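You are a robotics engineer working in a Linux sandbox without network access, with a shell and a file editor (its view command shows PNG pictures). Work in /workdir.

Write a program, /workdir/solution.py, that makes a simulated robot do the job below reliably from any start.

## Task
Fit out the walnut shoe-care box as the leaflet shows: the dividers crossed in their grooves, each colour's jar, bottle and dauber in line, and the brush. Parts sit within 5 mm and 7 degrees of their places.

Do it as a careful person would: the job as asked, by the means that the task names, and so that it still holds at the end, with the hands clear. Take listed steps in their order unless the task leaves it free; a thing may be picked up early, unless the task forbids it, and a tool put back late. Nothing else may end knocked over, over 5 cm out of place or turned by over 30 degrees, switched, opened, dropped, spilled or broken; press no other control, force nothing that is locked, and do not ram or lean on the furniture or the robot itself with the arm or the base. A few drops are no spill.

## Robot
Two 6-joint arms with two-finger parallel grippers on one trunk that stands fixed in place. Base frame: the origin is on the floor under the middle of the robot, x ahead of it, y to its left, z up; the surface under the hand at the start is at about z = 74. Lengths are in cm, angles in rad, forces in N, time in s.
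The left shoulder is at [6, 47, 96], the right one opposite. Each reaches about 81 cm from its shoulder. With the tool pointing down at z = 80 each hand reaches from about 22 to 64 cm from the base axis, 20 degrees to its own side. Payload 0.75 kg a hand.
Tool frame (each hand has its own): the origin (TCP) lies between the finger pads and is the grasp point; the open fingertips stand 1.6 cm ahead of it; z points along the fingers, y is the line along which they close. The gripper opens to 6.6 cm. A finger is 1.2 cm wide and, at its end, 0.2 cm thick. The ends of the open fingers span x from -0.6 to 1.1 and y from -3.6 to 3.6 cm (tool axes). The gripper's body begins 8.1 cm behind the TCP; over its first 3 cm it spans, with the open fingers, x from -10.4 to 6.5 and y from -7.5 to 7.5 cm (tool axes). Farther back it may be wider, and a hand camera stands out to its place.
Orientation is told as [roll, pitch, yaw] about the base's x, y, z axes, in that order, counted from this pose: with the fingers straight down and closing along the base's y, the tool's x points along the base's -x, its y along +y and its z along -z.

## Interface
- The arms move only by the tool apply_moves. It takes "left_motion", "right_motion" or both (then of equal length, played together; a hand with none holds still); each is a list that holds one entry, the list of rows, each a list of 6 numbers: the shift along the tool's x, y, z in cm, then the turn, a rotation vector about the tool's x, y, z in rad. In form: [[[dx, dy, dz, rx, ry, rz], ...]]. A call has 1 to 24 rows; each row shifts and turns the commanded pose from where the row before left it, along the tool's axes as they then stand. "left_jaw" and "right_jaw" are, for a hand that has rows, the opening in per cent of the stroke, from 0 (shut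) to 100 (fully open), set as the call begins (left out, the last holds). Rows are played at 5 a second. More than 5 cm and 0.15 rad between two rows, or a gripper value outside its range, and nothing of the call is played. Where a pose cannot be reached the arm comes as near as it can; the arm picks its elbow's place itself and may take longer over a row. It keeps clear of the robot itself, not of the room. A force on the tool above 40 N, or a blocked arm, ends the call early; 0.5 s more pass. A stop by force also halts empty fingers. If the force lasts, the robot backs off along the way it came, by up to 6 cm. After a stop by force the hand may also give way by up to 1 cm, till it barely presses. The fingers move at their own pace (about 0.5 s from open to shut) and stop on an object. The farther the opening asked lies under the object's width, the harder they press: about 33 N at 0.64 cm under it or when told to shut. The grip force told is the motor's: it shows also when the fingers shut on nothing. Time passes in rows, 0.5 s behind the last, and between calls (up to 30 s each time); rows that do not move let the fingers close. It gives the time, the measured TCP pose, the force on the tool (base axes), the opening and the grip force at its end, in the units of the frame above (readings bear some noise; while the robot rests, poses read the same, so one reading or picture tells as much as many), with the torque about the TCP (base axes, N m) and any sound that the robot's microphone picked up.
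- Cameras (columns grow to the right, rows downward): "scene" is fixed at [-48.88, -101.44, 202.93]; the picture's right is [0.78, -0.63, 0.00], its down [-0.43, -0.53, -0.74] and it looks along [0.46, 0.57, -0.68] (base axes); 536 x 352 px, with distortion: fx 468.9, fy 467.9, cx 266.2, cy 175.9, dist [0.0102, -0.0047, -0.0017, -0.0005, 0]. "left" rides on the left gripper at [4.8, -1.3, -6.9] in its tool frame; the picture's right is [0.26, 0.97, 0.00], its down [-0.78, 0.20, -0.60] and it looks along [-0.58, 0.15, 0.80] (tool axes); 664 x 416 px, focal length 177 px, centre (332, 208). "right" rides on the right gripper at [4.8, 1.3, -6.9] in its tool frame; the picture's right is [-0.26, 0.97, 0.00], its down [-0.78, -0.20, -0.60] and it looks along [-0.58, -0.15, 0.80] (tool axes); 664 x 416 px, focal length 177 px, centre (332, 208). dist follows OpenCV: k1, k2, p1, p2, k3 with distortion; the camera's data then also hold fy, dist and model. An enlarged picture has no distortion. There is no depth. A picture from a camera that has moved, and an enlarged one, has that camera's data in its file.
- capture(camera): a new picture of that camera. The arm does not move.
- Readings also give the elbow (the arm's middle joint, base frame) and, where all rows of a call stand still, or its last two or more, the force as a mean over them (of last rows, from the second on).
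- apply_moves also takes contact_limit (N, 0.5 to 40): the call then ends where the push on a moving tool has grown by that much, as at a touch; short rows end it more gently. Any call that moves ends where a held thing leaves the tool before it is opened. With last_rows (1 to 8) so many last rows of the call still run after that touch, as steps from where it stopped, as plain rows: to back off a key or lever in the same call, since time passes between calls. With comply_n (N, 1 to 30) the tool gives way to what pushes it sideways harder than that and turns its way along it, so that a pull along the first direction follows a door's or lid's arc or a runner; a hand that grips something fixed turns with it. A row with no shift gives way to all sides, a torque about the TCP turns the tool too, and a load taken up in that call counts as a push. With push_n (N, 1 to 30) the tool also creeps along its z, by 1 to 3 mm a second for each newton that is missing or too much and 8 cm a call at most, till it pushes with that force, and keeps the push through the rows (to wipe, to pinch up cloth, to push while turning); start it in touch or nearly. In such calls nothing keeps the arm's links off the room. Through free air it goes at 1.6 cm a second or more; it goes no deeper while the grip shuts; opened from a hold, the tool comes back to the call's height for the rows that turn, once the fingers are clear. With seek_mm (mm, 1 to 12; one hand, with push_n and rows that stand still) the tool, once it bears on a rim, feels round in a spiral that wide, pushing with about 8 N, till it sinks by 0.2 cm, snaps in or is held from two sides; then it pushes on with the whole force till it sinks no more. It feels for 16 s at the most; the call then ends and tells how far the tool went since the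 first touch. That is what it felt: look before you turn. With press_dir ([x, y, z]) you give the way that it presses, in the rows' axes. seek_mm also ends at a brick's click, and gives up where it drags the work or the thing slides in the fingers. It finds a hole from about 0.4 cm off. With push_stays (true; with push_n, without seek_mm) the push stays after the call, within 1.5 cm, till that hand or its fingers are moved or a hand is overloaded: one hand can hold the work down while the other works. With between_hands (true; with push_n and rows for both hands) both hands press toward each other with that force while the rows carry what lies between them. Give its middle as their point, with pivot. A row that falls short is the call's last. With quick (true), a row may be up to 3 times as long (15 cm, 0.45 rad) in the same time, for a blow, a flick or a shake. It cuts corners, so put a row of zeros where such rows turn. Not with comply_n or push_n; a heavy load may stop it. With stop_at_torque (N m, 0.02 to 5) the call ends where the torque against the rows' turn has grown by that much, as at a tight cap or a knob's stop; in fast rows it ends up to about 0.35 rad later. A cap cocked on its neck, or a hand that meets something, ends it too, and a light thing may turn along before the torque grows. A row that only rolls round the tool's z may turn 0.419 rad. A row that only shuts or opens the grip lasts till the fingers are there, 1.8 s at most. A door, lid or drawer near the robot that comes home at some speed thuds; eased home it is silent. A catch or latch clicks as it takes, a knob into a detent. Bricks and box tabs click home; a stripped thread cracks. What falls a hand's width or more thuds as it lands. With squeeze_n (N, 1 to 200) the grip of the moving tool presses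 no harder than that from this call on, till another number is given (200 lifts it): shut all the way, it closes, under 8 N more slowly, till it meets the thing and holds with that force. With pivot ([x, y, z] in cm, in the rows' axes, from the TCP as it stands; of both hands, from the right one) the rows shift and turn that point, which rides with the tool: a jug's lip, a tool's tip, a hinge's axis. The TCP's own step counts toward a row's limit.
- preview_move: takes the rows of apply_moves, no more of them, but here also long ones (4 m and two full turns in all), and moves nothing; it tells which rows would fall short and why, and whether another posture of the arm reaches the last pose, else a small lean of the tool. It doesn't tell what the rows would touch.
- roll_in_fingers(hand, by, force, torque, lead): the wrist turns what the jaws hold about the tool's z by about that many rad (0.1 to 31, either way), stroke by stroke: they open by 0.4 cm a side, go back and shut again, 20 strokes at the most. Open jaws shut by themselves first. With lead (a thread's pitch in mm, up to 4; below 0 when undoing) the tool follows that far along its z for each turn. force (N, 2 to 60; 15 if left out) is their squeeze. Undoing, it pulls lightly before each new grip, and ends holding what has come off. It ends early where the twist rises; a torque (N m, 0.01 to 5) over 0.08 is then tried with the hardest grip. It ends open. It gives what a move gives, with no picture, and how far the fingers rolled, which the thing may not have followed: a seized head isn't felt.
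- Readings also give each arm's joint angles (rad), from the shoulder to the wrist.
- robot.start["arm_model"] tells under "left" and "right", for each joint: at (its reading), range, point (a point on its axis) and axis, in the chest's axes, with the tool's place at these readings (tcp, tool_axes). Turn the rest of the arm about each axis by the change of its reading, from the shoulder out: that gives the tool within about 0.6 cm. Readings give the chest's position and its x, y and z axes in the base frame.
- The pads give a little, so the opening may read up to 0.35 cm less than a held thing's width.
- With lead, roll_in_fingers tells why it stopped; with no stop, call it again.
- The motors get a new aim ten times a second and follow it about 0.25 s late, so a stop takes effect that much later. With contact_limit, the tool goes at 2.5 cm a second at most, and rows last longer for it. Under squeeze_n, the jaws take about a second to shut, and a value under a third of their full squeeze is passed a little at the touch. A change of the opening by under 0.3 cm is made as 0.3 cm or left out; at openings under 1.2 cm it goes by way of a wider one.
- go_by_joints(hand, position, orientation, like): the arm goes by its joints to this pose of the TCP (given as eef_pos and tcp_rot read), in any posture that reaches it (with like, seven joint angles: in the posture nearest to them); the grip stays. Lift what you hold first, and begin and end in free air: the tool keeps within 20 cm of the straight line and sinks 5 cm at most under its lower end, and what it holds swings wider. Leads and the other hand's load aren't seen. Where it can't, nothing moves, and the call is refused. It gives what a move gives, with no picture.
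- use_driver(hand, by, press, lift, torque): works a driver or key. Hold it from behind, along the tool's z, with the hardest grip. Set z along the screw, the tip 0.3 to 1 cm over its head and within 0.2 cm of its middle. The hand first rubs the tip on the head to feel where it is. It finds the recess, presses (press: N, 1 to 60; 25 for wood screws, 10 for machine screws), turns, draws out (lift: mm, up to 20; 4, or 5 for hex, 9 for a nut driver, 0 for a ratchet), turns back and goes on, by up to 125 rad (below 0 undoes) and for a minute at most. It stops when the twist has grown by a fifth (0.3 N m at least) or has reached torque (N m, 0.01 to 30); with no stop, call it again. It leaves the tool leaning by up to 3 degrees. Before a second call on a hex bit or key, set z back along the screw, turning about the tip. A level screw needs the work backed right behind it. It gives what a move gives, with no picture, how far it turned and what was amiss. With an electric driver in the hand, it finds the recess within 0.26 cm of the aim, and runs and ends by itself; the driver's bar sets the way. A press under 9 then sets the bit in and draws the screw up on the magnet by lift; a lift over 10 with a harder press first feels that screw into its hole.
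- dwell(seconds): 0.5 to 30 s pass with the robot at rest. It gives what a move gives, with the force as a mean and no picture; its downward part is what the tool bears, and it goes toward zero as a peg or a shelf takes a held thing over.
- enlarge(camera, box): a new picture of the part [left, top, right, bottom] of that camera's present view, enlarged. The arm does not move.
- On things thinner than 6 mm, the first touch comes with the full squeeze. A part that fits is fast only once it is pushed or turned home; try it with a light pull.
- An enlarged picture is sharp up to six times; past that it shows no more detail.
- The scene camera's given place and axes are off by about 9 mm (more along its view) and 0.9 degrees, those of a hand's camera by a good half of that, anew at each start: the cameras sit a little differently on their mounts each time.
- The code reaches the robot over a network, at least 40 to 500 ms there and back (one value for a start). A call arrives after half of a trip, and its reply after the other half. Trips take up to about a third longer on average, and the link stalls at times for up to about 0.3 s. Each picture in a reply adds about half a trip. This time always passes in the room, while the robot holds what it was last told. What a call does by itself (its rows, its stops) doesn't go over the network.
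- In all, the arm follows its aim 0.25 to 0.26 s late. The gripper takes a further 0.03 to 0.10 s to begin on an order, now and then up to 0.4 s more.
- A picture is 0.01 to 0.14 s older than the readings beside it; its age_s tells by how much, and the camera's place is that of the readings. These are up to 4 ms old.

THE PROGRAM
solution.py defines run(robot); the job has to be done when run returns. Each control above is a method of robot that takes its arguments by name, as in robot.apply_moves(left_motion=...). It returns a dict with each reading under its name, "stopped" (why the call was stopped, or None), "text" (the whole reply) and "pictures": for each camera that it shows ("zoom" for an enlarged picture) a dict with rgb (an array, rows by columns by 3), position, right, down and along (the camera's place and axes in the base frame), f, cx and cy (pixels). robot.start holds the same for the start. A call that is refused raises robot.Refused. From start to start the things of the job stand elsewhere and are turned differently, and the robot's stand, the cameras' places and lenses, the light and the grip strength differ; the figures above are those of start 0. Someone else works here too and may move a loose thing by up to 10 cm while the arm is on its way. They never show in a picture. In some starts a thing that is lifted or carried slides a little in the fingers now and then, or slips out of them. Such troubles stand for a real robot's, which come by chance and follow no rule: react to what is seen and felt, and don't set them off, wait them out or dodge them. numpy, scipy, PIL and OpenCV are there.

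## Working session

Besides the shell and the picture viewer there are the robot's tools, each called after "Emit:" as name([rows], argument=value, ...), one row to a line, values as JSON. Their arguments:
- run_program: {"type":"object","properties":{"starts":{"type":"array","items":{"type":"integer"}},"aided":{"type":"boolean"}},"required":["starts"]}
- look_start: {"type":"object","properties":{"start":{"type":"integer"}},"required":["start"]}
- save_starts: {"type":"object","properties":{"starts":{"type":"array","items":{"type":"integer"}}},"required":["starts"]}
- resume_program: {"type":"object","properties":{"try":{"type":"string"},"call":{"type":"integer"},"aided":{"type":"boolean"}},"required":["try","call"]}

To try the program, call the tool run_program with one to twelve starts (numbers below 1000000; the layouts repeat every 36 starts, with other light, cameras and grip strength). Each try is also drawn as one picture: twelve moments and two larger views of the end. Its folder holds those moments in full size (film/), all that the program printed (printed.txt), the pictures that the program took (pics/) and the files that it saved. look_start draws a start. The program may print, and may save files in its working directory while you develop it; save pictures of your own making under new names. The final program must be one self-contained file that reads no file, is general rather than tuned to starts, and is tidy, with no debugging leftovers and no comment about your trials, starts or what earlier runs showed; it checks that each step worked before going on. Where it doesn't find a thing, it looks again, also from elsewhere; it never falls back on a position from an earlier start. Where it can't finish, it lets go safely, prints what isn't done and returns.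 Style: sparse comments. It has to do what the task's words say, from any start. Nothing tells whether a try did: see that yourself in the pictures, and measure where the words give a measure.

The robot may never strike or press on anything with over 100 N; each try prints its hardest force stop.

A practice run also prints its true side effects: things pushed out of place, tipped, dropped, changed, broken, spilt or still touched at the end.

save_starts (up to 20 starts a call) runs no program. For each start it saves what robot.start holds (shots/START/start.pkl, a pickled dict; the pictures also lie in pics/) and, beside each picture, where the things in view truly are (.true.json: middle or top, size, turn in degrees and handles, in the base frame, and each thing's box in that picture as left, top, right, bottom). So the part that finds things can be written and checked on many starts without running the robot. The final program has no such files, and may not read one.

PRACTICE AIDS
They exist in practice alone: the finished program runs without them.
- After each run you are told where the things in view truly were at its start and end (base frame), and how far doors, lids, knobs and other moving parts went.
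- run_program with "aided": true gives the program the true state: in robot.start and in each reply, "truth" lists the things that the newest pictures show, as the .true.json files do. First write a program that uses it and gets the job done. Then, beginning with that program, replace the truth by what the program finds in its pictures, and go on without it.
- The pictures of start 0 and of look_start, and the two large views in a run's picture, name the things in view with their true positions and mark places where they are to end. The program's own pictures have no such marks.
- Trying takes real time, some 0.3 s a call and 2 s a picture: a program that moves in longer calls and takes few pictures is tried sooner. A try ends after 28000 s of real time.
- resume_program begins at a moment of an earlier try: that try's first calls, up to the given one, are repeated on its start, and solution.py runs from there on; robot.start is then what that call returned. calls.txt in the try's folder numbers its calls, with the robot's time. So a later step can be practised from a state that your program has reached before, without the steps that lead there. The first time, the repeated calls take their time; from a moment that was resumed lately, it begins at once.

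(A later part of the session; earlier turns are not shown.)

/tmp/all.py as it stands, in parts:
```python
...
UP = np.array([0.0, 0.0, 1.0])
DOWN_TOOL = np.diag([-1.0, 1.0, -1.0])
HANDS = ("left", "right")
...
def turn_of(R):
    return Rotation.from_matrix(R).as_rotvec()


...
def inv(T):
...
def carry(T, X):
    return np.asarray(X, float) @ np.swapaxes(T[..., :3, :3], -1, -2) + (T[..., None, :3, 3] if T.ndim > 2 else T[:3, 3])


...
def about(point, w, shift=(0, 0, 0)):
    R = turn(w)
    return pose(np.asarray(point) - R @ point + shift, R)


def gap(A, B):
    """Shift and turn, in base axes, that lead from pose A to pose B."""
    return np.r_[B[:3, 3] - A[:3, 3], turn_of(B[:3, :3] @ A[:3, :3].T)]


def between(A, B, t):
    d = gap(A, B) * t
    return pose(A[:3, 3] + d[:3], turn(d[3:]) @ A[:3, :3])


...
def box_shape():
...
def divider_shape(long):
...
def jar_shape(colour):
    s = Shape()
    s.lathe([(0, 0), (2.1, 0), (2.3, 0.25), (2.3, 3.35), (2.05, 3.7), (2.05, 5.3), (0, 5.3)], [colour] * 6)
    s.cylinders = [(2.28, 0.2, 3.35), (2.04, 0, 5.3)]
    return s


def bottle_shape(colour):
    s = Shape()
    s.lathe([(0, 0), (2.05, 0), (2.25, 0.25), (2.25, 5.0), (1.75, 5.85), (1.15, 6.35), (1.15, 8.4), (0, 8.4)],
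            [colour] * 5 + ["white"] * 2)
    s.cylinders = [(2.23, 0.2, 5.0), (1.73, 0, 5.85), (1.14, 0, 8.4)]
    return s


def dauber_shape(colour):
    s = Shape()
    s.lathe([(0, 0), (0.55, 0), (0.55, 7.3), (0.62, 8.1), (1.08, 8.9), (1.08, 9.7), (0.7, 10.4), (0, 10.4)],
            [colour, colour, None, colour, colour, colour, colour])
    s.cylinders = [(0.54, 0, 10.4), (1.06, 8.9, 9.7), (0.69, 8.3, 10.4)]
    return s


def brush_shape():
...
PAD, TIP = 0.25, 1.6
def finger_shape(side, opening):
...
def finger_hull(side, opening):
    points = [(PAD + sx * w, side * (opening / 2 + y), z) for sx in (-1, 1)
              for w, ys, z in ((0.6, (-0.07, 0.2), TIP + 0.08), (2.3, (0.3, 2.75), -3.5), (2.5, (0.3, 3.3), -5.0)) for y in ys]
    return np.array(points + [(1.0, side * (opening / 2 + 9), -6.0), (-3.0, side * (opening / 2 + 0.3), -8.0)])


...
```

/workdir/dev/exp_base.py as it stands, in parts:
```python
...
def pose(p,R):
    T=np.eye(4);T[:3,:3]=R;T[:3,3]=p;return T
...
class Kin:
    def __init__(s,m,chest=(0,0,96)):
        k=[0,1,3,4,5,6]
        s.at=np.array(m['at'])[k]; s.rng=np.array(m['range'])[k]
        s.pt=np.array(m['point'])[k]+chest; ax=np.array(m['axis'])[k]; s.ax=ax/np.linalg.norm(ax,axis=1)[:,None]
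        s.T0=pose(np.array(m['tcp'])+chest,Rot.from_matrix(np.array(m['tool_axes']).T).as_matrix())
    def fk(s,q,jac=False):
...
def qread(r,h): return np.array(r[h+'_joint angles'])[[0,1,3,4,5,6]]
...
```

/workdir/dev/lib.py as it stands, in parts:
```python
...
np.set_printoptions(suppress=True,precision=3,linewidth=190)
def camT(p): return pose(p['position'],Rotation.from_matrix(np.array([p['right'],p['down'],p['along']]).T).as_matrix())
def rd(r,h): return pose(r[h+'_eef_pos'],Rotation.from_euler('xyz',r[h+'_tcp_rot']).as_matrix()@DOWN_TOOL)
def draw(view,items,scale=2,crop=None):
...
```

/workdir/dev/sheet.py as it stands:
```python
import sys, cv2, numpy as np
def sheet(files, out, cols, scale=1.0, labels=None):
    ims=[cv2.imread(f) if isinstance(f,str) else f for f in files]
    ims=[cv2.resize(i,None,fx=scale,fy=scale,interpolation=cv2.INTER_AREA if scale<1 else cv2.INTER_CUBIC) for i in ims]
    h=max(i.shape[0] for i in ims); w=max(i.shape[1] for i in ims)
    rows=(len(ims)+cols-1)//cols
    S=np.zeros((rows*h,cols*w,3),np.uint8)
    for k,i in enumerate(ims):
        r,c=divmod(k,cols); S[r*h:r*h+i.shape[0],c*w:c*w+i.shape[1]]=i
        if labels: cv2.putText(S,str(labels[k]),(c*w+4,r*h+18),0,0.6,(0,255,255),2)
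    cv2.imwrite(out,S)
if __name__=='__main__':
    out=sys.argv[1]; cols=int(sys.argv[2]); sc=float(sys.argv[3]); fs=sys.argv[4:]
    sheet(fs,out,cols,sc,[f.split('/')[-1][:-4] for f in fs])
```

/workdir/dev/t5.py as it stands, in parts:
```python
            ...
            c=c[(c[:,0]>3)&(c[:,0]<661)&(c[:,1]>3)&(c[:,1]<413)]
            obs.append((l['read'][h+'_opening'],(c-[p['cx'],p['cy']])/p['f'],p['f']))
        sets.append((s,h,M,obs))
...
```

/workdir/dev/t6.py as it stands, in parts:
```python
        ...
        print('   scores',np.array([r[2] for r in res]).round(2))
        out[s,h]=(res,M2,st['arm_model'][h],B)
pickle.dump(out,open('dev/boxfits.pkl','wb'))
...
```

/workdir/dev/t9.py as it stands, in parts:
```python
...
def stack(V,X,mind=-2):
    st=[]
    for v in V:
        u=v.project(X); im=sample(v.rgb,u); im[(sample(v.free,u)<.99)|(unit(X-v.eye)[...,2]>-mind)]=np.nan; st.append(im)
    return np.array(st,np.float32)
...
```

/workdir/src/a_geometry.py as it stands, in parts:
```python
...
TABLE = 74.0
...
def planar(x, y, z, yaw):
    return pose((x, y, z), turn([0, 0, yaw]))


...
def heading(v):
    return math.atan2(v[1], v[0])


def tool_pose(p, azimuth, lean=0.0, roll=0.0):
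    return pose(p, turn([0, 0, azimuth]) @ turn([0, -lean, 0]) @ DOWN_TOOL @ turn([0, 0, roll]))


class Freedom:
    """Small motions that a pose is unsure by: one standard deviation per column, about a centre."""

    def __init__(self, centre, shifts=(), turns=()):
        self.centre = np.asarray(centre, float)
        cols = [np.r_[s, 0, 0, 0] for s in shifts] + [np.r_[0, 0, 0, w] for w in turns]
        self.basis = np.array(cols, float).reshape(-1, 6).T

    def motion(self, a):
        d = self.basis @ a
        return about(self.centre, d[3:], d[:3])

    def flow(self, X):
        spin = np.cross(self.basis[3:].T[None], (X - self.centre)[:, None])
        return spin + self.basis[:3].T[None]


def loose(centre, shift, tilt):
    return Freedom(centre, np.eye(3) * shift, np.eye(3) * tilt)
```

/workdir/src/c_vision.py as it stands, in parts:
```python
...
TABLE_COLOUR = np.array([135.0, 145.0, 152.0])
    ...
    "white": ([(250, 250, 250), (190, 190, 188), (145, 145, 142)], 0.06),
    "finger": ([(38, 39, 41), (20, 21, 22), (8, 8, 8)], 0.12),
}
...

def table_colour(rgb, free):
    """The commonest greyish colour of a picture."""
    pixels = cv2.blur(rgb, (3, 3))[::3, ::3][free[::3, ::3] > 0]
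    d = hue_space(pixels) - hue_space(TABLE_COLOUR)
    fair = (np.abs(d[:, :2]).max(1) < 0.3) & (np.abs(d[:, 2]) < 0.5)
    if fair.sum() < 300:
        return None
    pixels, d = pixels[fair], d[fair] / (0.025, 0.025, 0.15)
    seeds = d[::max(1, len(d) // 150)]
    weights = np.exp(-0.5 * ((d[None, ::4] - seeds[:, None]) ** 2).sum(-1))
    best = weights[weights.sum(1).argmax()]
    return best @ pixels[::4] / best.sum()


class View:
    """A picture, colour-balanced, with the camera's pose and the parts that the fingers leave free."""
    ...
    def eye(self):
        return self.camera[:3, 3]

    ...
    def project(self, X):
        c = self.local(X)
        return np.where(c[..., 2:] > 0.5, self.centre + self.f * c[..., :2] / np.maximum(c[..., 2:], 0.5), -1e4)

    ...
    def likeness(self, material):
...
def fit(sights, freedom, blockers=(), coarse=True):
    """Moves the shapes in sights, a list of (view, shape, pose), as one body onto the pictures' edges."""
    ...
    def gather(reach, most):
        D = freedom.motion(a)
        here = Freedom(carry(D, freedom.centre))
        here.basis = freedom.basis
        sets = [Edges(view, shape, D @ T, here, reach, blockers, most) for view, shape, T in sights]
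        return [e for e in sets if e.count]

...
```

View /workdir/view/a.png

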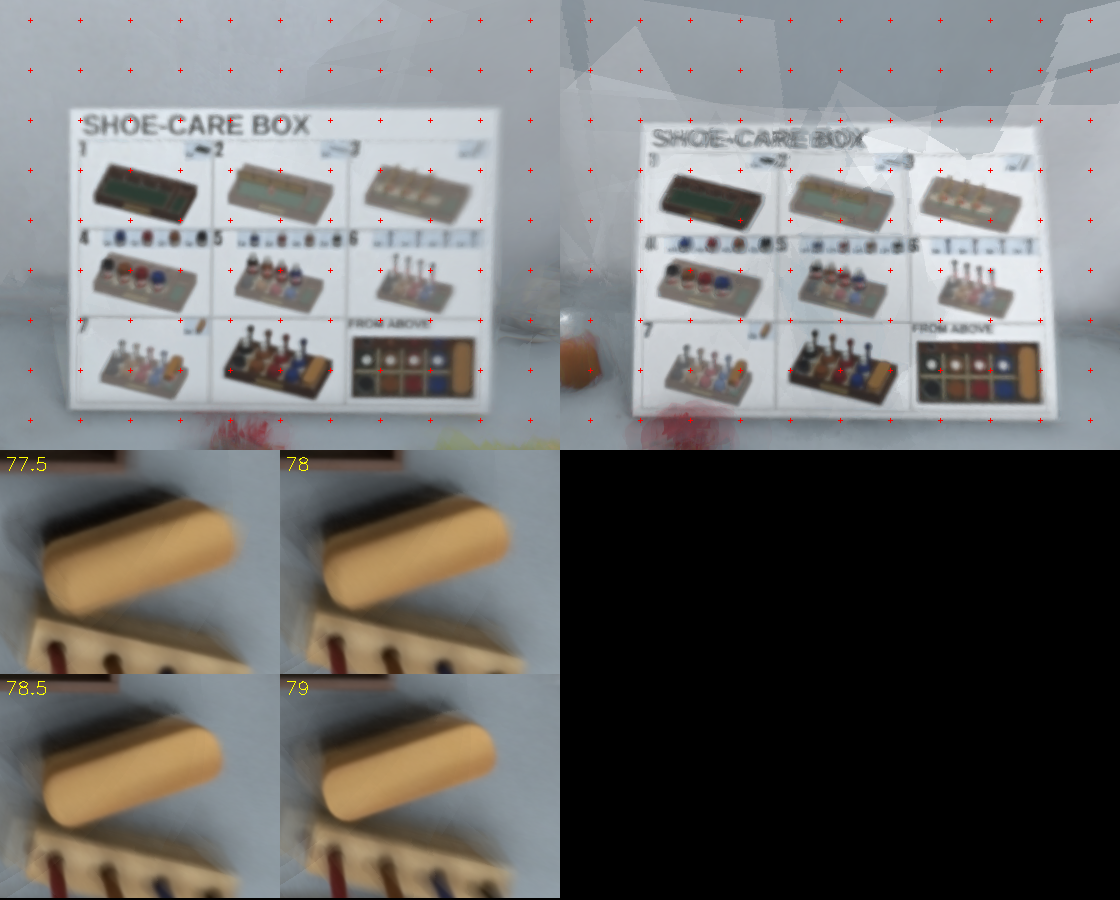

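```bash
cd /workdir && cat > src/d_arm.py <<'E'


# ---------------------------------------------------------------- arms

JOINTS = [0, 1, 3, 4, 5, 6]
LINK_TO_TOOL = np.array([[0.0, 0, 1], [0, 1, 0], [-1, 0, 0]])
STRAIGHTEST = 0.25
OPEN = 6.6


def spin(axis, angle):
    R = np.zeros(np.shape(angle) + (3, 3))
    i, j = (axis + 1) % 3, (axis + 2) % 3
    R[..., axis, axis] = 1
    R[..., i, i] = R[..., j, j] = np.cos(angle)
    R[..., j, i] = np.sin(angle)
    R[..., i, j] = -np.sin(angle)
    return R


class Linkage:
    """Closed-form kinematics in the angles waist, shoulder, elbow bend, forearm roll, wrist pitch, roll."""

    def __init__(self, model, chest):
        points = carry(chest, np.array(model["point"])[JOINTS])
        tool = chest @ pose(model["tcp"], Rotation.from_matrix(np.array(model["tool_axes"]).T).as_matrix())
        self.shoulder = points[1]
        self.upper, self.fore = np.linalg.norm(points[2] - points[1]), np.linalg.norm(points[4] - points[2])
        self.hand = np.linalg.norm(tool[:3, 3] - points[4])
        c, _ = self.solve(tool)
        fore = spin(2, c[0]) @ spin(1, c[1] + c[2])
        axes = [UP, fore[:, 1], fore[:, 1], fore[:, 0], (fore @ spin(0, c[3]))[:, 1], tool[:3, 2]]
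        self.sign = np.sign((np.array(model["axis"])[JOINTS] @ chest[:3, :3].T * axes).sum(1))
        self.zero = c - self.sign * np.array(model["at"])[JOINTS]
        self.low, self.high = np.sort(np.array(model["range"])[JOINTS].T * self.sign + self.zero, axis=0)

    def forward(self, c):
        c = np.asarray(c, float)
        upper = spin(2, c[..., 0]) @ spin(1, c[..., 1])
        fore = upper @ spin(1, c[..., 2])
        hand = fore @ spin(0, c[..., 3]) @ spin(1, c[..., 4]) @ spin(0, c[..., 5])
        T = np.zeros(c.shape[:-1] + (4, 4))
        T[..., :3, :3], T[..., 3, 3] = hand @ LINK_TO_TOOL, 1
        T[..., :3, 3] = self.shoulder + self.upper * upper[..., 0] + self.fore * fore[..., 0] + self.hand * hand[..., 0]
        return T

    def solve(self, T):
        """The angles for a pose, and by how much the arm falls short of it."""
        w = T[..., :3, 3] - self.hand * T[..., :3, 2] - self.shoulder
        radius, reach = np.hypot(w[..., 0], w[..., 1]), np.linalg.norm(w, axis=-1)
        a, b = self.upper, self.fore
        bend = np.arccos(np.clip((reach ** 2 - a * a - b * b) / (2 * a * b), -1, math.cos(STRAIGHTEST)))
        short = np.maximum(reach - np.sqrt(a * a + b * b + 2 * a * b * np.cos(bend)), 0)
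        waist = np.arctan2(w[..., 1], w[..., 0])
        lift = -np.arctan2(w[..., 2], radius) - np.arctan2(b * np.sin(bend), a + b * np.cos(bend))
        M = np.swapaxes(spin(2, waist) @ spin(1, lift + bend), -1, -2) @ T[..., :3, :3] @ LINK_TO_TOOL.T
        return np.stack([waist, lift, bend, np.arctan2(M[..., 1, 0], -M[..., 2, 0]),
                         np.arccos(np.clip(M[..., 0, 0], -1, 1)), np.arctan2(M[..., 0, 1], M[..., 0, 2])], -1), short


def picture_pose(picture):
    axes = np.array([picture["right"], picture["down"], picture["along"]]).T
    return pose(picture["position"], Rotation.from_matrix(axes).as_matrix())


class Stopped(Exception):
    """A move ended early."""


class Arm:
    """One arm: its calibration, and moves that allow for the friction in its joints."""

    def __init__(self, robot, hand):
        self.robot, self.hand = robot, hand
        start = robot.start
        self.links = Linkage(start["arm_model"][hand], pose(start["chest position"], np.array(start["chest axes"]).T))
        self.side = np.sign(self.links.shoulder[1])
        self.error = np.zeros(12)  # joint offsets, the fingers' shift, the camera's turn
        self.lag = {1: np.array([2.5, 13, 7, 2, 3, 2]) / 1000, -1: np.array([-2.5, -30, -7, -2, -3, -2]) / 1000}
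        self.way = np.ones(6, int)
        self.aim = self.command = self.mount = self.cast = None
        self.level = 150.0
        self.jaw = OPEN
        self.note(start)

    def note(self, reply):
        self.reply = reply
        R = Rotation.from_euler("xyz", reply[self.hand + "_tcp_rot"]).as_matrix() @ DOWN_TOOL
        self.reading = pose(reply[self.hand + "_eef_pos"], R)
        self.opening = reply[self.hand + "_opening"]

    def true_pose(self, c, error=None):
        error = self.error if error is None else error
        return self.links.forward(c + error[:6]) @ pose(error[6:9])

    def camera(self, c, error=None):
        error = self.error if error is None else error
        return self.true_pose(c, error) @ about((PAD, 0, TIP), error[9:]) @ self.mount

    def angles(self, T):
        c, short = self.links.solve(T @ pose(-self.error[6:9]))
        return c - self.error[:6], short

    @property
    def now(self):
        return self.links.solve(self.reading)[0]

    @property
    def tool(self):
        return self.true_pose(self.now)

    def strain(self, T):
        """How awkward poses are for this arm; infinite where it can't take them."""
        c, short = self.angles(T)
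        fair = (short < 1e-6) & (c > self.links.low + 0.1).all(-1) & (c < self.links.high - 0.1).all(-1)
        fair &= (c[..., 2] > 0.36) & (c[..., 4] > 0.3) & (np.abs(c[..., 3]) < 1.9)
        cost = (8 * np.maximum(0.95 - c[..., 2], 0) ** 2 + 6 * np.maximum(0.7 - c[..., 4], 0) ** 2
                + 0.3 * c[..., 3] ** 2 + 0.04 * c[..., 5] ** 2 + np.maximum(c[..., 2] - 2, 0) ** 2)
        return np.where(fair, cost, np.inf)

    def load(self, c):
        """The shoulder's friction in lifting grows with the arm's reach."""
        reach = self.links.upper * math.cos(c[1]) + self.links.fore * math.cos(c[1] + c[2])
        return np.array([1, max(0.3, (reach - 12) / 42), 1, 1, 1, 1])

    def lead(self, c, way):
        return np.where(way > 0, self.lag[1], self.lag[-1] * self.load(c))

    def sync(self, c):
        """Goes to the angles by an absolute order, after which the commanded pose is known again."""
        T = self.links.forward(c)
        like = np.insert((c - self.links.zero) * self.links.sign, 2, 0.0)
        angles = np.round(Rotation.from_matrix(T[:3, :3] @ DOWN_TOOL).as_euler("xyz"), 2)
        T = pose(np.round(T[:3, 3], 1), Rotation.from_euler("xyz", angles).as_matrix() @ DOWN_TOOL)
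        self.note(self.robot.go_by_joints(hand=self.hand, position=T[:3, 3].tolist(), orientation=angles.tolist(), like=like.tolist()))
        self.command, self.aim = T, np.array(c)

    def play(self, poses, **options):
        """Sends commanded poses, one a row."""
        for first in range(0, len(poses), 24):
            rows, before = [], self.command
            for T in poses[first:first + 24]:
                step = inv(before) @ T
                rows.append(np.r_[step[:3, 3], turn_of(step[:3, :3])].tolist())
                before = T
            orders = {self.hand + "_motion": [rows], self.hand + "_jaw": float(np.clip(self.jaw / OPEN * 100, 0, 100))}
            self.note(self.robot.apply_moves(**orders, **options))
            self.command = before
            if self.reply["stopped"]:
                self.aim = self.now
                self.command = self.links.forward(self.aim)
                raise Stopped(self.reply["stopped"])

    def follow(self, path, pace=4.0, learn=True):
        """Moves through a list of angles; each joint's command runs ahead of it by what its friction takes."""
        poses, here, before = [], self.now, self.command
        moved = np.zeros(6, bool)
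        for goal in path:
            ends = self.links.forward(np.array([here, goal]))
            d = gap(*ends)
            length = max(np.linalg.norm(d[:3]), 32 * np.linalg.norm(d[3:]), 25 * np.abs(goal - here).max())
            moved = np.abs(goal - here) > 0.0015
            self.way = np.where(moved, np.sign(goal - here), self.way).astype(int)
            count = max(1, math.ceil(length / pace))
            marks = np.arange(1, count + 1) / count
            if count > 2:
                marks = np.r_[marks[0] / 3, marks[:-1], 1 - marks[0] / 3, 1]
            for t in marks:
                c = here + t * (goal - here)
                T = self.links.forward(c + self.lead(c, self.way))
                d = gap(before, T)
                parts = math.ceil(max(np.linalg.norm(d[:3]) / 4.8, np.linalg.norm(d[3:]) / 0.145, 1e-9))
                poses += [between(before, T, (k + 1) / parts) for k in range(parts)]
                before = T
            here = goal
        self.play(poses + [before])
        self.aim = here
        if learn:
            miss = np.clip(here - self.now, -0.02, 0.02) * moved * (0.7, 0.8, 0.6, 0.4, 0.4, 0.4)
            for way, scale in ((1, 1), (-1, self.load(here))):
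                lag = self.lag[way] + np.where(self.way == way, miss / scale, 0)
                self.lag[way] = way * np.clip(way * lag, -0.004, (0.012, 0.06, 0.025, 0.012, 0.012, 0.012))

    def glide(self, *poses, pace=2.5, learn=True):
        """Moves the tool along straight lines through true poses."""
        path, here = [], self.tool
        for T in poses:
            count = max(1, math.ceil(np.linalg.norm(T[:3, 3] - here[:3, 3]) / pace))
            path += [self.angles(between(here, T, (k + 1) / count))[0] for k in range(count)]
            here = T
        self.follow(path, 4.0, learn)

    def miss(self, T, point=(PAD, 0, 1.0)):
        return carry(T, point) - carry(self.tool, point)

    def settle(self, T, across=0.12, height=0.2, point=(PAD, 0, 1.0), tries=4):
        for _ in range(tries):
            d = self.miss(T, point)
            if math.hypot(d[0], d[1]) < across and abs(d[2]) < height:
                return
            self.follow([self.angles(T)[0]])

    def grip(self, width):
        self.jaw = width
        self.play([self.command] * 3)
E
cat > dev/t10.py <<'E'
from lib import *
from exp_base import qread
class R: pass
for s in (1,7,22):
    r=R(); r.start=pickle.load(open(f'runs/009_start{s}/start.pkl','rb')); L=pickle.load(open(f'runs/009_start{s}/log.pkl','rb'))
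    for h in HANDS:
        a=Arm(r,h); k=a.links
        E=np.array([gap(k.forward(qread(l['read'],h)*k.sign+k.zero),rd(l['read'],h)) for l in L if l['cam']==h])
        print(s,h,k.sign,k.zero,round(k.upper,2),round(k.fore,2),round(k.hand,2),E.mean(0),E.std(0))
        M=np.array([(inv(rd(l['read'],h))@camT(l['pic']))[:3,3] for l in L if l['cam']==h]); print(M.mean(0),M.std(0))
print(k.low,k.high)
E
python3 dev/t10.py
```

```text
1 left [-1.  1.  1. -1.  1. -1.] [-0.    -1.375 -0.196  0.001 -0.    -0.001] 30.59 29.99 19.98 [-0.014 -0.016  0.026 -0.     0.     0.001] [0.03  0.027 0.037 0.001 0.001 0.001]
[ 4.791 -1.259 -6.942] [0.022 0.016 0.017]
1 right [1. 1. 1. 1. 1. 1.] [-0.    -1.375 -0.195 -0.    -0.001  0.001] 30.58 30.0 19.97 [ 0.006 -0.01   0.024  0.     0.    -0.   ] [0.029 0.034 0.04  0.001 0.001 0.001]
[ 4.754  1.273 -6.86 ] [0.037 0.051 0.018]
7 left [-1.  1.  1. -1.  1. -1.] [-0.    -1.375 -0.195  0.001 -0.001 -0.001] 30.58 30.0 19.97 [-0.002 -0.003  0.019 -0.001  0.     0.   ] [0.028 0.028 0.043 0.001 0.001 0.001]
[ 4.768 -1.27  -6.933] [0.017 0.018 0.016]
7 right [1. 1. 1. 1. 1. 1.] [-0.    -1.375 -0.196 -0.001 -0.001  0.001] 30.59 30.0 19.97 [-0.02   0.017  0.001  0.     0.001  0.   ] [0.024 0.029 0.041 0.001 0.001 0.001]
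[ 4.85   1.27  -6.939] [0.051 0.052 0.031]
22 left [-1.  1.  1. -1.  1. -1.] [-0.    -1.375 -0.196  0.001 -0.    -0.001] 30.58 30.01 19.98 [ 0.005  0.014  0.018 -0.001  0.     0.   ] [0.037 0.033 0.045 0.001 0.001 0.001]
[ 4.787 -1.263 -6.949] [0.018 0.013 0.012]
22 right [1. 1. 1. 1. 1. 1.] [ 0.    -1.375 -0.196 -0.    -0.001  0.001] 30.59 30.0 19.97 [ 0.01   0.009  0.001 -0.    -0.     0.   ] [0.03  0.03  0.039 0.001 0.001 0.001]
[ 4.74   1.257 -6.846] [0.045 0.055 0.027]
[-3.054 -3.19  -0.161 -3.055 -1.834 -3.053] [ 3.054 -0.153  2.911  3.054  2.198  3.055]
```

```bash
cd /workdir && python3 - <<'E'
p='src/a_geometry.py';s=open(p).read()
a=s.index('class Freedom:')
s=s[:a]+'''class Freedom:
    """Small motions about a centre that a pose is unsure by: shift and turn, one standard deviation a column."""

    def __init__(self, centre, basis):
        self.centre, self.basis = np.asarray(centre, float), basis

    def motion(self, a):
        d = self.basis @ a
        return about(self.centre, d[3:], d[:3])

    def flow(self, X):
        return np.cross(self.basis[3:].T[None], (X - self.centre)[:, None]) + self.basis[:3].T[None]


def loose(centre, shifts, turns, axes=np.eye(3)):
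    sizes = np.r_[np.broadcast_to(shifts, 3), np.broadcast_to(turns, 3)]
    return Freedom(centre, (np.kron(np.eye(2), axes) * sizes)[:, sizes > 0])
'''
open(p,'w').write(s)
p='src/c_vision.py';s=open(p).read()
s=s.replace('''        here = Freedom(carry(D, freedom.centre))
        here.basis = freedom.basis
''','''        here = Freedom(carry(D, freedom.centre), freedom.basis)
''')
s=s.replace('''    "finger": (''','''    "bright pine": ([(235, 210, 160), (275, 250, 200)], 0.07),
    "table": ([(135, 145, 152), (105, 112, 117)], 0.05),
    "finger": (''')
open(p,'w').write(s)
p='src/d_arm.py';s=open(p).read()
s=s.replace("(c > self.links.low + 0.1).all(-1) & (c < self.links.high - 0.1).all(-1)","(c > self.links.low + 0.05).all(-1) & (c < self.links.high - 0.05).all(-1)")
open(p,'w').write(s)
E
cat > src/e_world.py <<'E'


# ---------------------------------------------------------------- what is where

CONTACT = np.array([PAD, 0, 0.9])
HALF_TURN = planar(0, 0, 0, np.pi)


def ring(radius, z, n=6):
    return [(radius * math.cos(a), radius * math.sin(a), z) for a in np.arange(n) * 2 * np.pi / n]


def grid(xs, ys, zs):
    return list(itertools.product(xs, ys, zs))


class Kind:
    """A sort of part. Probes are (material, weight, points): inside it, or with a weight below 0 beside it."""

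    def __init__(self, name, shape, probes, size, width=0.0, opening=0.0, holds=(), round_=False, bases=(0.0,)):
        self.name, self.shape, self.probes, self.size = name, shape, probes, np.array(size)
        self.width, self.opening, self.round, self.bases = width, opening, round_, bases
        self.middle = np.array([0, 0, size[2] / 2])
        self.radius = np.linalg.norm(size) / 2
        self.turns = np.array([planar(0, 0, 0, a) for a in np.arange(0, 2 * np.pi, np.pi / (12 if round_ else 1))])
        self.leans = np.tile(np.radians(np.arange(-48, 65, 8)), len(holds))
        self.holds = np.repeat(np.array(holds, float).reshape(-1, 3), len(self.leans) // max(1, len(holds)), 0)
        self.grasps = np.array([tool_pose(p, 0, lean) @ pose(-CONTACT) for p, lean in zip(self.holds, self.leans)])


BOX = Kind("box", box_shape(), [
    ("felt", 0.3, grid((-3.5, -1, 1.5), (-5, 0, 5, 10), [1]) + grid((-4, 0, 4), [-11.9], [1])),
    ("walnut", 0.7, grid((-7.1, 5.2, 7.1), np.arange(-8, 15, 3.1), [4]) + grid((-5, -1, 3), (-14.6, -9, 14.6), [4])),
    ("walnut", -0.3, grid((-9.5, 9.5), (-10, 0, 10), [4.5]) + grid((-4, 4), (-17, 17), [4.5]))], (15.2, 30.1, RIM))


def divider_kind(long):
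    half = 11.65 if long else 5.85
    xs = [x for x in np.arange(0.7 - half, half - 0.5, (half - 0.7) / (7 if long else 4)) if not long or abs((x + 2.9) % 5.8 - 2.9) > 0.6]
    probes = [("bright pine", 1, grid(xs, [0], [3.4])), ("bright pine", -0.8, grid(xs, (-0.9, 0.9), [3.4])),
              ("bright pine", -0.2, grid((-half - 1, half + 1), [0], [3.4]))]
    holds = [(x, 0, 2.75) for x in ((-8.7, -2.9, 2.9, 8.7) if long else (-2.9, 2.9))]
    return Kind("long divider" if long else "short divider", divider_shape(long), probes, (2 * half, 0.6, 3.4), 0.6, 2.4, holds, bases=(0.8,))


LONG, SHORT = divider_kind(True), divider_kind(False)
JARS = [Kind(c + " jar", jar_shape(c), [(c, 1, ring(1.5, 5) + ring(1, 4)), (c, -0.5, ring(3.4, 5)), ("white", -0.5, ring(0.4, 7.5, 3))],
             (4.6, 4.6, 5.3), 4.1, 5.7, [(0, 0, 4.6)], True) for c in COLOURS]
BOTTLES = [Kind(c + " bottle", bottle_shape(c), [("white", 0.5, ring(0.7, 8, 4) + ring(0.5, 7, 3)), (c, 0.6, ring(1.7, 5) + ring(1.5, 4)),
                                                 ("white", -0.4, ring(2.4, 8)), (c, -0.3, ring(3.6, 4))],
                (4.5, 4.5, 8.4), 2.3, 4.0, [(0, 0, 7.35)], True) for c in COLOURS]
DAUBERS = [Kind(c + " dauber", dauber_shape(c), [(c, 1, grid([0], [0], (3.4, 4.4, 5.4, 6.4)) + ring(0.6, 9.4, 4)),
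                                                 (c, -0.9, ring(1.5, 4.4, 4) + ring(2, 9.4, 4))],
                (2.2, 2.2, 10.4), 2.2, 3.7, [(0, 0, 9.3)], True, (0.6,)) for c in COLOURS]
BRUSH = Kind("brush", brush_shape(), [("beech", 1, grid(np.linspace(-5.4, 5.4, 6), (-1.1, 1.1), [4.4])),
                                      ("beech", -0.6, grid((-4, 0, 4), (-2.9, 2.9), [4.4]) + grid((-7.5, 7.5), (-0.8, 0.8), [4.4])),
                                      ("black", 0.3, grid((-3, 0, 3), [0], [0.4]))],
             (12.6, 3.6, 5.0), 3.6, 5.3, [(x, 0, 4.1) for x in (-2.5, 0, 2.5)])


class Shot(View):
    """A hand camera's picture; its pose follows the arm's calibration."""

    def __init__(self, arm, picture, angles, opening, zoomed=False):
        covers = [finger_hull(side, opening) for side in (1, -1)]
        super().__init__(picture, arm.mount, 1, covers)
        colour = None if zoomed else table_colour(self.rgb / np.float32(arm.cast), self.free, 0.07)
        if colour is not None:
            arm.level = 0.3 * arm.level + 0.7 * colour.mean()
        self.rgb *= np.float32(TABLE_COLOUR.mean() / (arm.level * (0.9 if zoomed else 1) * arm.cast))
        self.arm, self.angles = arm, angles
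        self.refresh()

    def refresh(self):
        self.camera, self.tool = self.arm.camera(self.angles), self.arm.true_pose(self.angles)


def learn_camera(arm, takes):
    """Finds the camera's colour cast, and its place beside the fingers, from (picture, angles, opening)."""
    picture, angles, _ = takes[0]
    mount = inv(arm.links.forward(angles)) @ picture_pose(picture)
    views = [View(p, mount, 1, [finger_hull(side, opening) for side in (1, -1)]) for p, _, opening in takes]
    colours = [c for c in (table_colour(v.rgb, v.free, 0.3) for v in views) if c is not None] or [TABLE_COLOUR]
    arm.cast = np.median([c / c.mean() for c in colours], 0) * TABLE_COLOUR.mean() / TABLE_COLOUR
    arm.level = np.median([c.mean() for c in colours])
    gain = TABLE_COLOUR.mean() / (arm.level * arm.cast)
    sights = [(View(p, mount, gain), finger_shape(side, opening), np.eye(4)) for p, _, opening in takes[:5] for side in (1, -1)]
    found = max((fit(sights, loose((0, 0, 0), (0.4, 0.4, 0.8), 0, mount[:3, :3])) for _ in range(2)), key=lambda f: f.score)
    arm.mount = inv(found.motion) @ mount if found.score > 0.4 else mount


class Calibration:
    """A Kalman filter over both arms' errors and the box's place, fed by every picture of the box."""

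    ARM = [0.02, 0.012, 0.012, 0.04, 0.03, 0.04, 0.08, 0.08, 0.1, 0.009, 0.009, 0.009]
    JITTER = np.array([0.5, 0.6, 0.8, 2.0, 2.0, 1.5]) / 1000

    def __init__(self, arms):
        self.arms = arms
        self.place = np.zeros(3)
        self.covariance = np.diag(np.r_[self.ARM, self.ARM, 1, 1, 1] ** 2)

    @property
    def box(self):
        return planar(self.place[0], self.place[1], TABLE, self.place[2])

    def put_box(self, T, shift=1.2, yaw=0.06):
        self.place = np.array([T[0, 3], T[1, 3], heading(T[:3, 0])])
        self.covariance[24:] = self.covariance[:, 24:] = 0
        self.unsettle(shift, yaw)

    def unsettle(self, shift, yaw):
        self.covariance[24:, 24:] += np.diag([shift, shift, yaw]) ** 2

    def expect(self, shot):
        """How the box seems to move in a shot with each unknown, and with the joints' play."""
        shot.refresh()
        centre, first = shot.tool[:3, 3], 12 * self.arms.index(shot.arm)
        slopes = np.zeros((6, 27))
        for k in range(12):
            D = shot.camera @ inv(shot.arm.camera(shot.angles, shot.arm.error + 1e-4 * np.eye(12)[k]))
            slopes[:, first + k] = np.r_[carry(D, centre) - centre, turn_of(D[:3, :3])] / 1e-4
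        slopes[0, 24] = slopes[1, 25] = 1
        slopes[:, 26] = np.r_[np.cross(UP, centre - self.box[:3, 3]), UP]
        play = slopes[:, first:first + 6] * self.JITTER
        return centre, slopes, play @ play.T + np.diag([0.03] * 3 + [0.0015] * 3) ** 2

    def freedom(self, shot):
        centre, slopes, noise = self.expect(shot)
        return Freedom(centre, np.linalg.cholesky(slopes @ self.covariance @ slopes.T + 4 * noise))

    def update(self, shot, freedom, found):
        centre, slopes, noise = self.expect(shot)
        seen = np.r_[carry(found.motion, centre) - centre, turn_of(found.motion[:3, :3])]
        evidence = np.linalg.inv(found.information - 0.999 * np.eye(6))
        S = slopes @ self.covariance @ slopes.T + noise + 6 * freedom.basis @ evidence @ freedom.basis.T
        S = S * max(1, seen @ np.linalg.solve(S, seen) / 16)
        gain = self.covariance @ slopes.T @ np.linalg.inv(S)
        change = gain @ seen
        self.covariance = self.covariance - gain @ S @ gain.T
        for k, arm in enumerate(self.arms):
            arm.error = arm.error + change[12 * k:12 * k + 12]
        self.place = self.place + change[24:]
        shot.refresh()


class Chart:
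    """Several views, laid over level planes, in which parts are sought by their probes."""

    def __init__(self, views, low=(14, -58), high=(84, 58), cell=0.3, margin=0):
        self.views, self.cell = views, cell
        self.origin = np.array(low, float) - margin
        xs, ys = (np.arange(a - margin, b + margin, cell) for a, b in zip(low, high))
        self.floor = np.stack(np.meshgrid(xs, ys, [TABLE], indexing="ij"), -1)[:, :, 0].astype(np.float32)
        self.levels, self.maps = {}, {}

    def level(self, z):
        if z not in self.levels:
            X, self.levels[z] = self.floor + np.float32([0, 0, z]), []
            for view in self.views:
                uv, ray = view.project(X).astype(np.float32), X - np.float32(view.eye)
                far = (ray * ray).sum(-1)
                weight = cv2.remap(view.free, uv, None, cv2.INTER_NEAREST) * np.maximum(-ray[..., 2], 0) * 900 / far ** 1.5
                self.levels[z].append((uv, weight.astype(np.float32)))
        return self.levels[z]

    def map(self, material, z):
        z = round(z * 2.5) / 2.5
        if (material, z) not in self.maps:
            level = self.level(z)
            total = sum(w * cv2.remap(v.likeness(material), uv, None, cv2.INTER_LINEAR) for v, (uv, w) in zip(self.views, level))
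            self.maps[material, z] = total / (sum(w for _, w in level) + 0.03)
        return self.maps[material, z]

    def peaks(self, kind, rest, yaws, count, apart=2.0):
        """The likeliest poses of a kind that rests as given, turned by any of the yaws."""
        best, which = np.full(self.floor.shape[:2], -9, np.float32), np.zeros(self.floor.shape[:2])
        rows, cols = best.shape
        for yaw in yaws:
            score = np.zeros_like(best)
            for material, weight, points in kind.probes:
                for x, y, z in carry(planar(0, 0, 0, yaw) @ rest, points):
                    i, j = round(x / self.cell), round(y / self.cell)
                    if z > 0 and abs(i) < rows and abs(j) < cols:
                        part = self.map(material, z)[max(i, 0):rows + min(i, 0), max(j, 0):cols + min(j, 0)]
                        score[max(-i, 0):rows + min(-i, 0), max(-j, 0):cols + min(-j, 0)] += np.float32(weight / len(points)) * part
            which[score > best] = yaw
            best = np.maximum(best, score)
        found = []
        for _ in range(count):
            i, j = np.unravel_index(best.argmax(), best.shape)
            found.append((float(best[i, j]), planar(*self.floor[i, j], which[i, j]) @ rest))
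            cv2.circle(best, (int(j), int(i)), int(apart / self.cell), -9, -1)
        return found
E
python3 - <<'E'
p='/workdir/src/c_vision.py';s=open(p).read()
s=s.replace("def table_colour(rgb, free):","def table_colour(rgb, free, leeway):").replace("(np.abs(d[:, :2]).max(1) < 0.3)","(np.abs(d[:, :2]).max(1) < leeway)")
open(p,'w').write(s)
E
cat > dev/hook.py <<'E'


# ---- development hook
import pickle, time, traceback
class Recorder:
    def __init__(self, robot):
        self.robot, self.start, self.Refused, self.calls = robot, robot.start, robot.Refused, []
        self.truth = {}
        self.keep(robot.start)
    def keep(self, r):
        for i, t in enumerate(r.get('truth', [])): self.truth[t['name']] = t
    def __getattr__(self, name):
        def call(**k):
            r = getattr(self.robot, name)(**k)
            slim = {a: b for a, b in r.items() if a != 'pictures'}
            slim['pictures'] = {c: dict(p, rgb=cv2.imencode('.jpg', p['rgb'], [cv2.IMWRITE_JPEG_QUALITY, 96, cv2.IMWRITE_JPEG_SAMPLING_FACTOR, cv2.IMWRITE_JPEG_SAMPLING_FACTOR_444])[1]) for c, p in r.get('pictures', {}).items()}
            self.calls.append((name, k, slim)); self.keep(r)
            return r
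        return call
    def save(self, **more):
        pickle.dump(dict(start=self.start, calls=self.calls, **more), open('rec.pkl', 'wb'))
E
cat > dev/survey_exp.py <<'E'
SURVEY = [((32, 8, 100), -10, 10), ((42, 6, 98), -20, 30), ((40, 16, 100), -70, 15),
          ((48, 38, 98), -60, 5), ((42, 30, 98), 10, 25), ((28, 30, 100), 0, 0)]
def run(robot):
    robot = Recorder(robot)
    arms = [Arm(robot, h) for h in HANDS]
    park = lambda a: a.angles(tool_pose((30, 42 * a.side, 106), -0.2 * a.side, 0.1))[0]
    for a in arms: a.sync(park(a))
    takes = {}
    for a in arms:
        takes[a.hand] = []
        for (x, y, z), az, lean in SURVEY:
            T = tool_pose((x, y * a.side, z), np.radians(az * a.side), np.radians(lean))
            a.follow([a.angles(T)[0]])
            print(a.hand, a.miss(T).round(2), (1000 * a.lag[1]).round(), (1000 * a.lag[-1]).round())
            r = robot.capture(camera=a.hand)
        a.follow([park(a)])
    print(r.keys())
    robot.save()
E
cat > build.sh <<'E'
#!/bin/bash
cd /workdir; cat src/*.py "$@" > solution.py; python3 -m py_compile solution.py
E
chmod +x build.sh; ./build.sh dev/hook.py dev/survey_exp.py; df -h . | tail -1
```

```text
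/dev/vda        252G  2.0G   80G   3% /
```

Emit:
run_program(starts=[0])

```text
start 0: the program ran to its end; ended at 41 s after 28 calls; force stops 0; side effects: none; picture: runs/014_start0/film.png
truly, at the start (base frame, cm): walnut shoe-care box middle [43.0, -8.0, 76.2], turned -90.0 degrees; long divider middle [25.8, -10.9, 76.5], turned -94.0 degrees; short divider middle [28.1, -32.3, 76.5], turned -3.0 degrees; short divider middle [27.9, -36.5, 76.5], turned -3.0 degrees; short divider middle [27.6, -40.7, 76.5], turned -3.0 degrees; black polish jar middle [56.8, -21.6, 76.6], turned 23.0 degrees; black tint bottle middle [25.5, 10.1, 78.2], turned 83.0 degrees; black dauber middle [54.5, -39.0, 79.8], turned -81.0 degrees; brown polish jar middle [30.6, 20.2, 76.6], turned 4.0 degrees; brown tint bottle middle [53.9, 16.7, 78.2], turned 4.0 degrees; brown dauber middle [46.2, -40.2, 79.8], turned -81.0 degrees; red polish jar middle [58.2, 5.3, 76.6], turned 99.0 degrees; red tint bottle middle [27.1, 31.8, 78.2], turned -30.0 degrees; red dauber middle [42.1, -40.9, 79.8], turned -81.0 degrees; blue polish jar middle [42.8, 13.6, 76.6], turned 11.0 degrees; blue tint bottle middle [37.3, 22.5, 78.2], turned -10.0 degrees
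truly, at the end (base frame, cm): walnut shoe-care box middle [43.0, -8.0, 76.2], turned -90.0 degrees; long divider middle [25.8, -10.9, 76.5], turned -94.0 degrees; short divider middle [28.1, -32.3, 76.5], turned -3.0 degrees; short divider middle [27.9, -36.5, 76.5], turned -3.0 degrees; short divider middle [27.6, -40.7, 76.5], turned -3.0 degrees; black polish jar middle [56.8, -21.6, 76.6], turned 23.0 degrees; black tint bottle middle [25.5, 10.1, 78.2], turned 83.0 degrees; black dauber middle [54.5, -39.0, 79.8], turned -81.0 degrees; brown polish jar middle [30.6, 20.2, 76.6], turned 4.0 degrees; brown tint bottle middle [53.9, 16.7, 78.2], turned 4.0 degrees; brown dauber middle [46.2, -40.2, 79.8], turned -81.0 degrees; red polish jar middle [58.2, 5.3, 76.6], turned 99.0 degrees; red tint bottle middle [27.1, 31.8, 78.2], turned -30.0 degrees; red dauber middle [42.1, -40.9, 79.8], turned -81.0 degrees; blue polish jar middle [42.8, 13.6, 76.6], turned 11.0 degrees; blue tint bottle middle [37.3, 22.5, 78.2], turned -10.0 degrees
left [-0.18 -0.02  0.96] [ 2. -3.  7.  3.  3.  2.] [ -6. -30.  -1.  -2.  -7.  -5.]
left [ 0.24 -0.09  0.29] [ 5. -1. -0.  3.  3.  4.] [ -6. -30.  -1.  -2.  -6.  -5.]
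left [-0.06  0.02  0.78] [ 5. -1. -2.  3.  5.  4.] [ -6. -47.  -1.  -3.  -6.  -5.]
left [-0.09 -0.02  0.21] [ 5. -4.  2.  1.  3.  5.] [ -6. -47.  -1.  -3.  -6.  -5.]
left [0.09 0.13 0.43] [ 5. -4. -1.  4.  3.  5.] [ -6. -58.  -1.  -3.  -3.  -7.]
left [0.1  0.08 0.01] [ 5. -4. -2.  4.  4.  6.] [ -2. -54.  -1.  -3.  -3.  -7.]
right [ 0.1  -0.08  0.9 ] [ 1. -3.  7.  2.  3.  1.] [ -2. -30.  -5.  -3.  -5.  -2.]
right [0.38 0.17 0.35] [ 1. -1.  0.  2.  3.  1.] [ -5. -30.  -5.  -5.  -7.  -4.]
right [-0.05  0.1   0.91] [ 1. -1. -4.  3.  5.  1.] [ -4. -48.  -5.  -5.  -7.  -4.]
right [0.04 0.17 0.6 ] [ 1. -4. -4.  3.  5.  1.] [ -3. -48.  -5.  -3.  -7.  -2.]
right [-0.3  -0.01  0.09] [ 5. -4.  2.  3.  5.  6.] [ -3. -60.  -5.  -4.  -7.  -2.]
right [-0.04  0.07  0.18] [ 7. -4.  2.  3.  5.  6.] [ -3. -60.  -5.  -4.  -7.  -1.]
dict_keys(['stopped', 'text', 'taken', 'pictures'])
```

```bash
cd /workdir && cat > dev/t11.py <<'E'
from lib import *
R=pickle.load(open('runs/014_start0/rec.pkl','rb'))
for n,k,r in R['calls'][:2]: print(n,k,'\n',r['text'][:700])
print(R['calls'][3][2]['text'],R['calls'][3][2]['taken'])
for s in (1,7,22):
    L=pickle.load(open(f'runs/009_start{s}/log.pkl','rb'))
    for h in HANDS:
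        ls=[l for l in L if l['cam']==h and l['tag']=='box']
        A=np.concatenate([np.c_[rd(l['read'],h)[:3,:3],np.eye(3)] for l in ls]); b=np.concatenate([l['pic']['position']-np.array(l['read'][h+'_eef_pos']) for l in ls])
        x=np.linalg.lstsq(A,b,rcond=None)[0]; print(s,h,x,(b-A@x).reshape(-1,3).std(0))
E
python3 dev/t11.py
```

```text
go_by_joints {'hand': 'left', 'position': [30.0, 42.0, 106.0], 'orientation': [-0.0, -0.1, -0.2], 'like': [0.2050919683942459, -0.4424853969854734, 0.0, 2.006286591059942, 8.000207398959529e-06, 1.4782173809621495, 0.004494314393473669]} 
 time: 1.9
left_eef_pos: [30.16, 41.83, 105.57]
left_tcp_rot: [-0.004, -0.077, -0.2]
left_ft_force: [2.4, -0.8, 1.8]
left_torque: [-0.01, 0.08, 0.01]
left_opening: 6.59
left_grasp_force: 0.0
left_joint angles: [0.208, -0.421, 0.0, 2.002, 0.003, 1.485, 0.007]
left_elbow: [-0.72, 48.4, 125.81]
right_eef_pos: [40.19, -28.33, 102.96]
right_tcp_rot: [-0.005, 0.009, 0.001]
right_ft_force: [0.8, 0.5, 1.2]
right_torque: [-0.02, 0.01, 0.01]
right_opening: 6.59
right_grasp_force: 0.1
right_joint angles: [0.499, 0.112, 0.0, 1.532, 0.002, 1.508, 0.497]
right_elbow: [14.1, -42.59, 125.1]
chest position: [-0.01, -0.01, 96.01]
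chest axes: [[1.0, 0.0001, 0.0], [-0.0001, 1.0, 0.0], [0.0, 0.0, 1.0]]
go_by_joints {'hand': 'right', 'position': [30.0, -42.0, 106.0], 'orientation': [0.0, -0.1, 0.2], 'like': [0.20612199260446568, -0.4422284088684185, 0.0, 2.006354879259778, -0.00028599287556359244, 1.4783767801168273, 0.005298028855988794]} 
 time: 3.3
left_eef_pos: [30.11, 41.86, 105.53]
left_tcp_rot: [-0.004, -0.077, -0.2]
left_ft_force: [3.2, -0.9, 1.9]
left_torque: [-0.01, 0.08, 0.02]
left_opening: 6.59
left_grasp_force: 0.0
left_joint angles: [0.208, -0.422, 0.0, 2.005, 0.003, 1.484, 0.005]
left_elbow: [-0.72, 48.4, 125.81]
right_eef_pos: [30.22, -41.87, 105.54]
right_tcp_rot: [0.002, -0.073, 0.199]
right_ft_force: [3.2, 0.0, 1.8]
right_torque: [0.01, 0.11, 0.0]
right_opening: 6.59
right_grasp_force: 0.0
right_joint angles: [0.208, -0.417, 0.0, 2.0, 0.002, 1.485, 0.007]
right_elbow: [-0.6, -48.4, 125.79]
chest position: [-0.01, -0.01, 96.01]
chest axes: [[1.0, -0.0001, 0.0], [0.0001, 1.0, 0.0], [0.0, 0.0, 1.0]]
taken 
1 left [ 4.781 -1.263 -6.947 -0.     0.011 -0.004] [0.017 0.015 0.012]
1 right [ 4.777  1.269 -6.945  0.063  0.058 -0.061] [0.012 0.017 0.013]
7 left [ 4.779 -1.271 -6.951  0.015 -0.021 -0.008] [0.013 0.013 0.014]
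7 right [ 4.784  1.267 -6.923 -0.072 -0.06  -0.032] [0.015 0.013 0.017]
22 left [ 4.774 -1.264 -6.953 -0.003  0.008 -0.015] [0.017 0.013 0.013]
22 right [ 4.779  1.26  -6.941  0.089  0.063 -0.064] [0.012 0.015 0.018]
```

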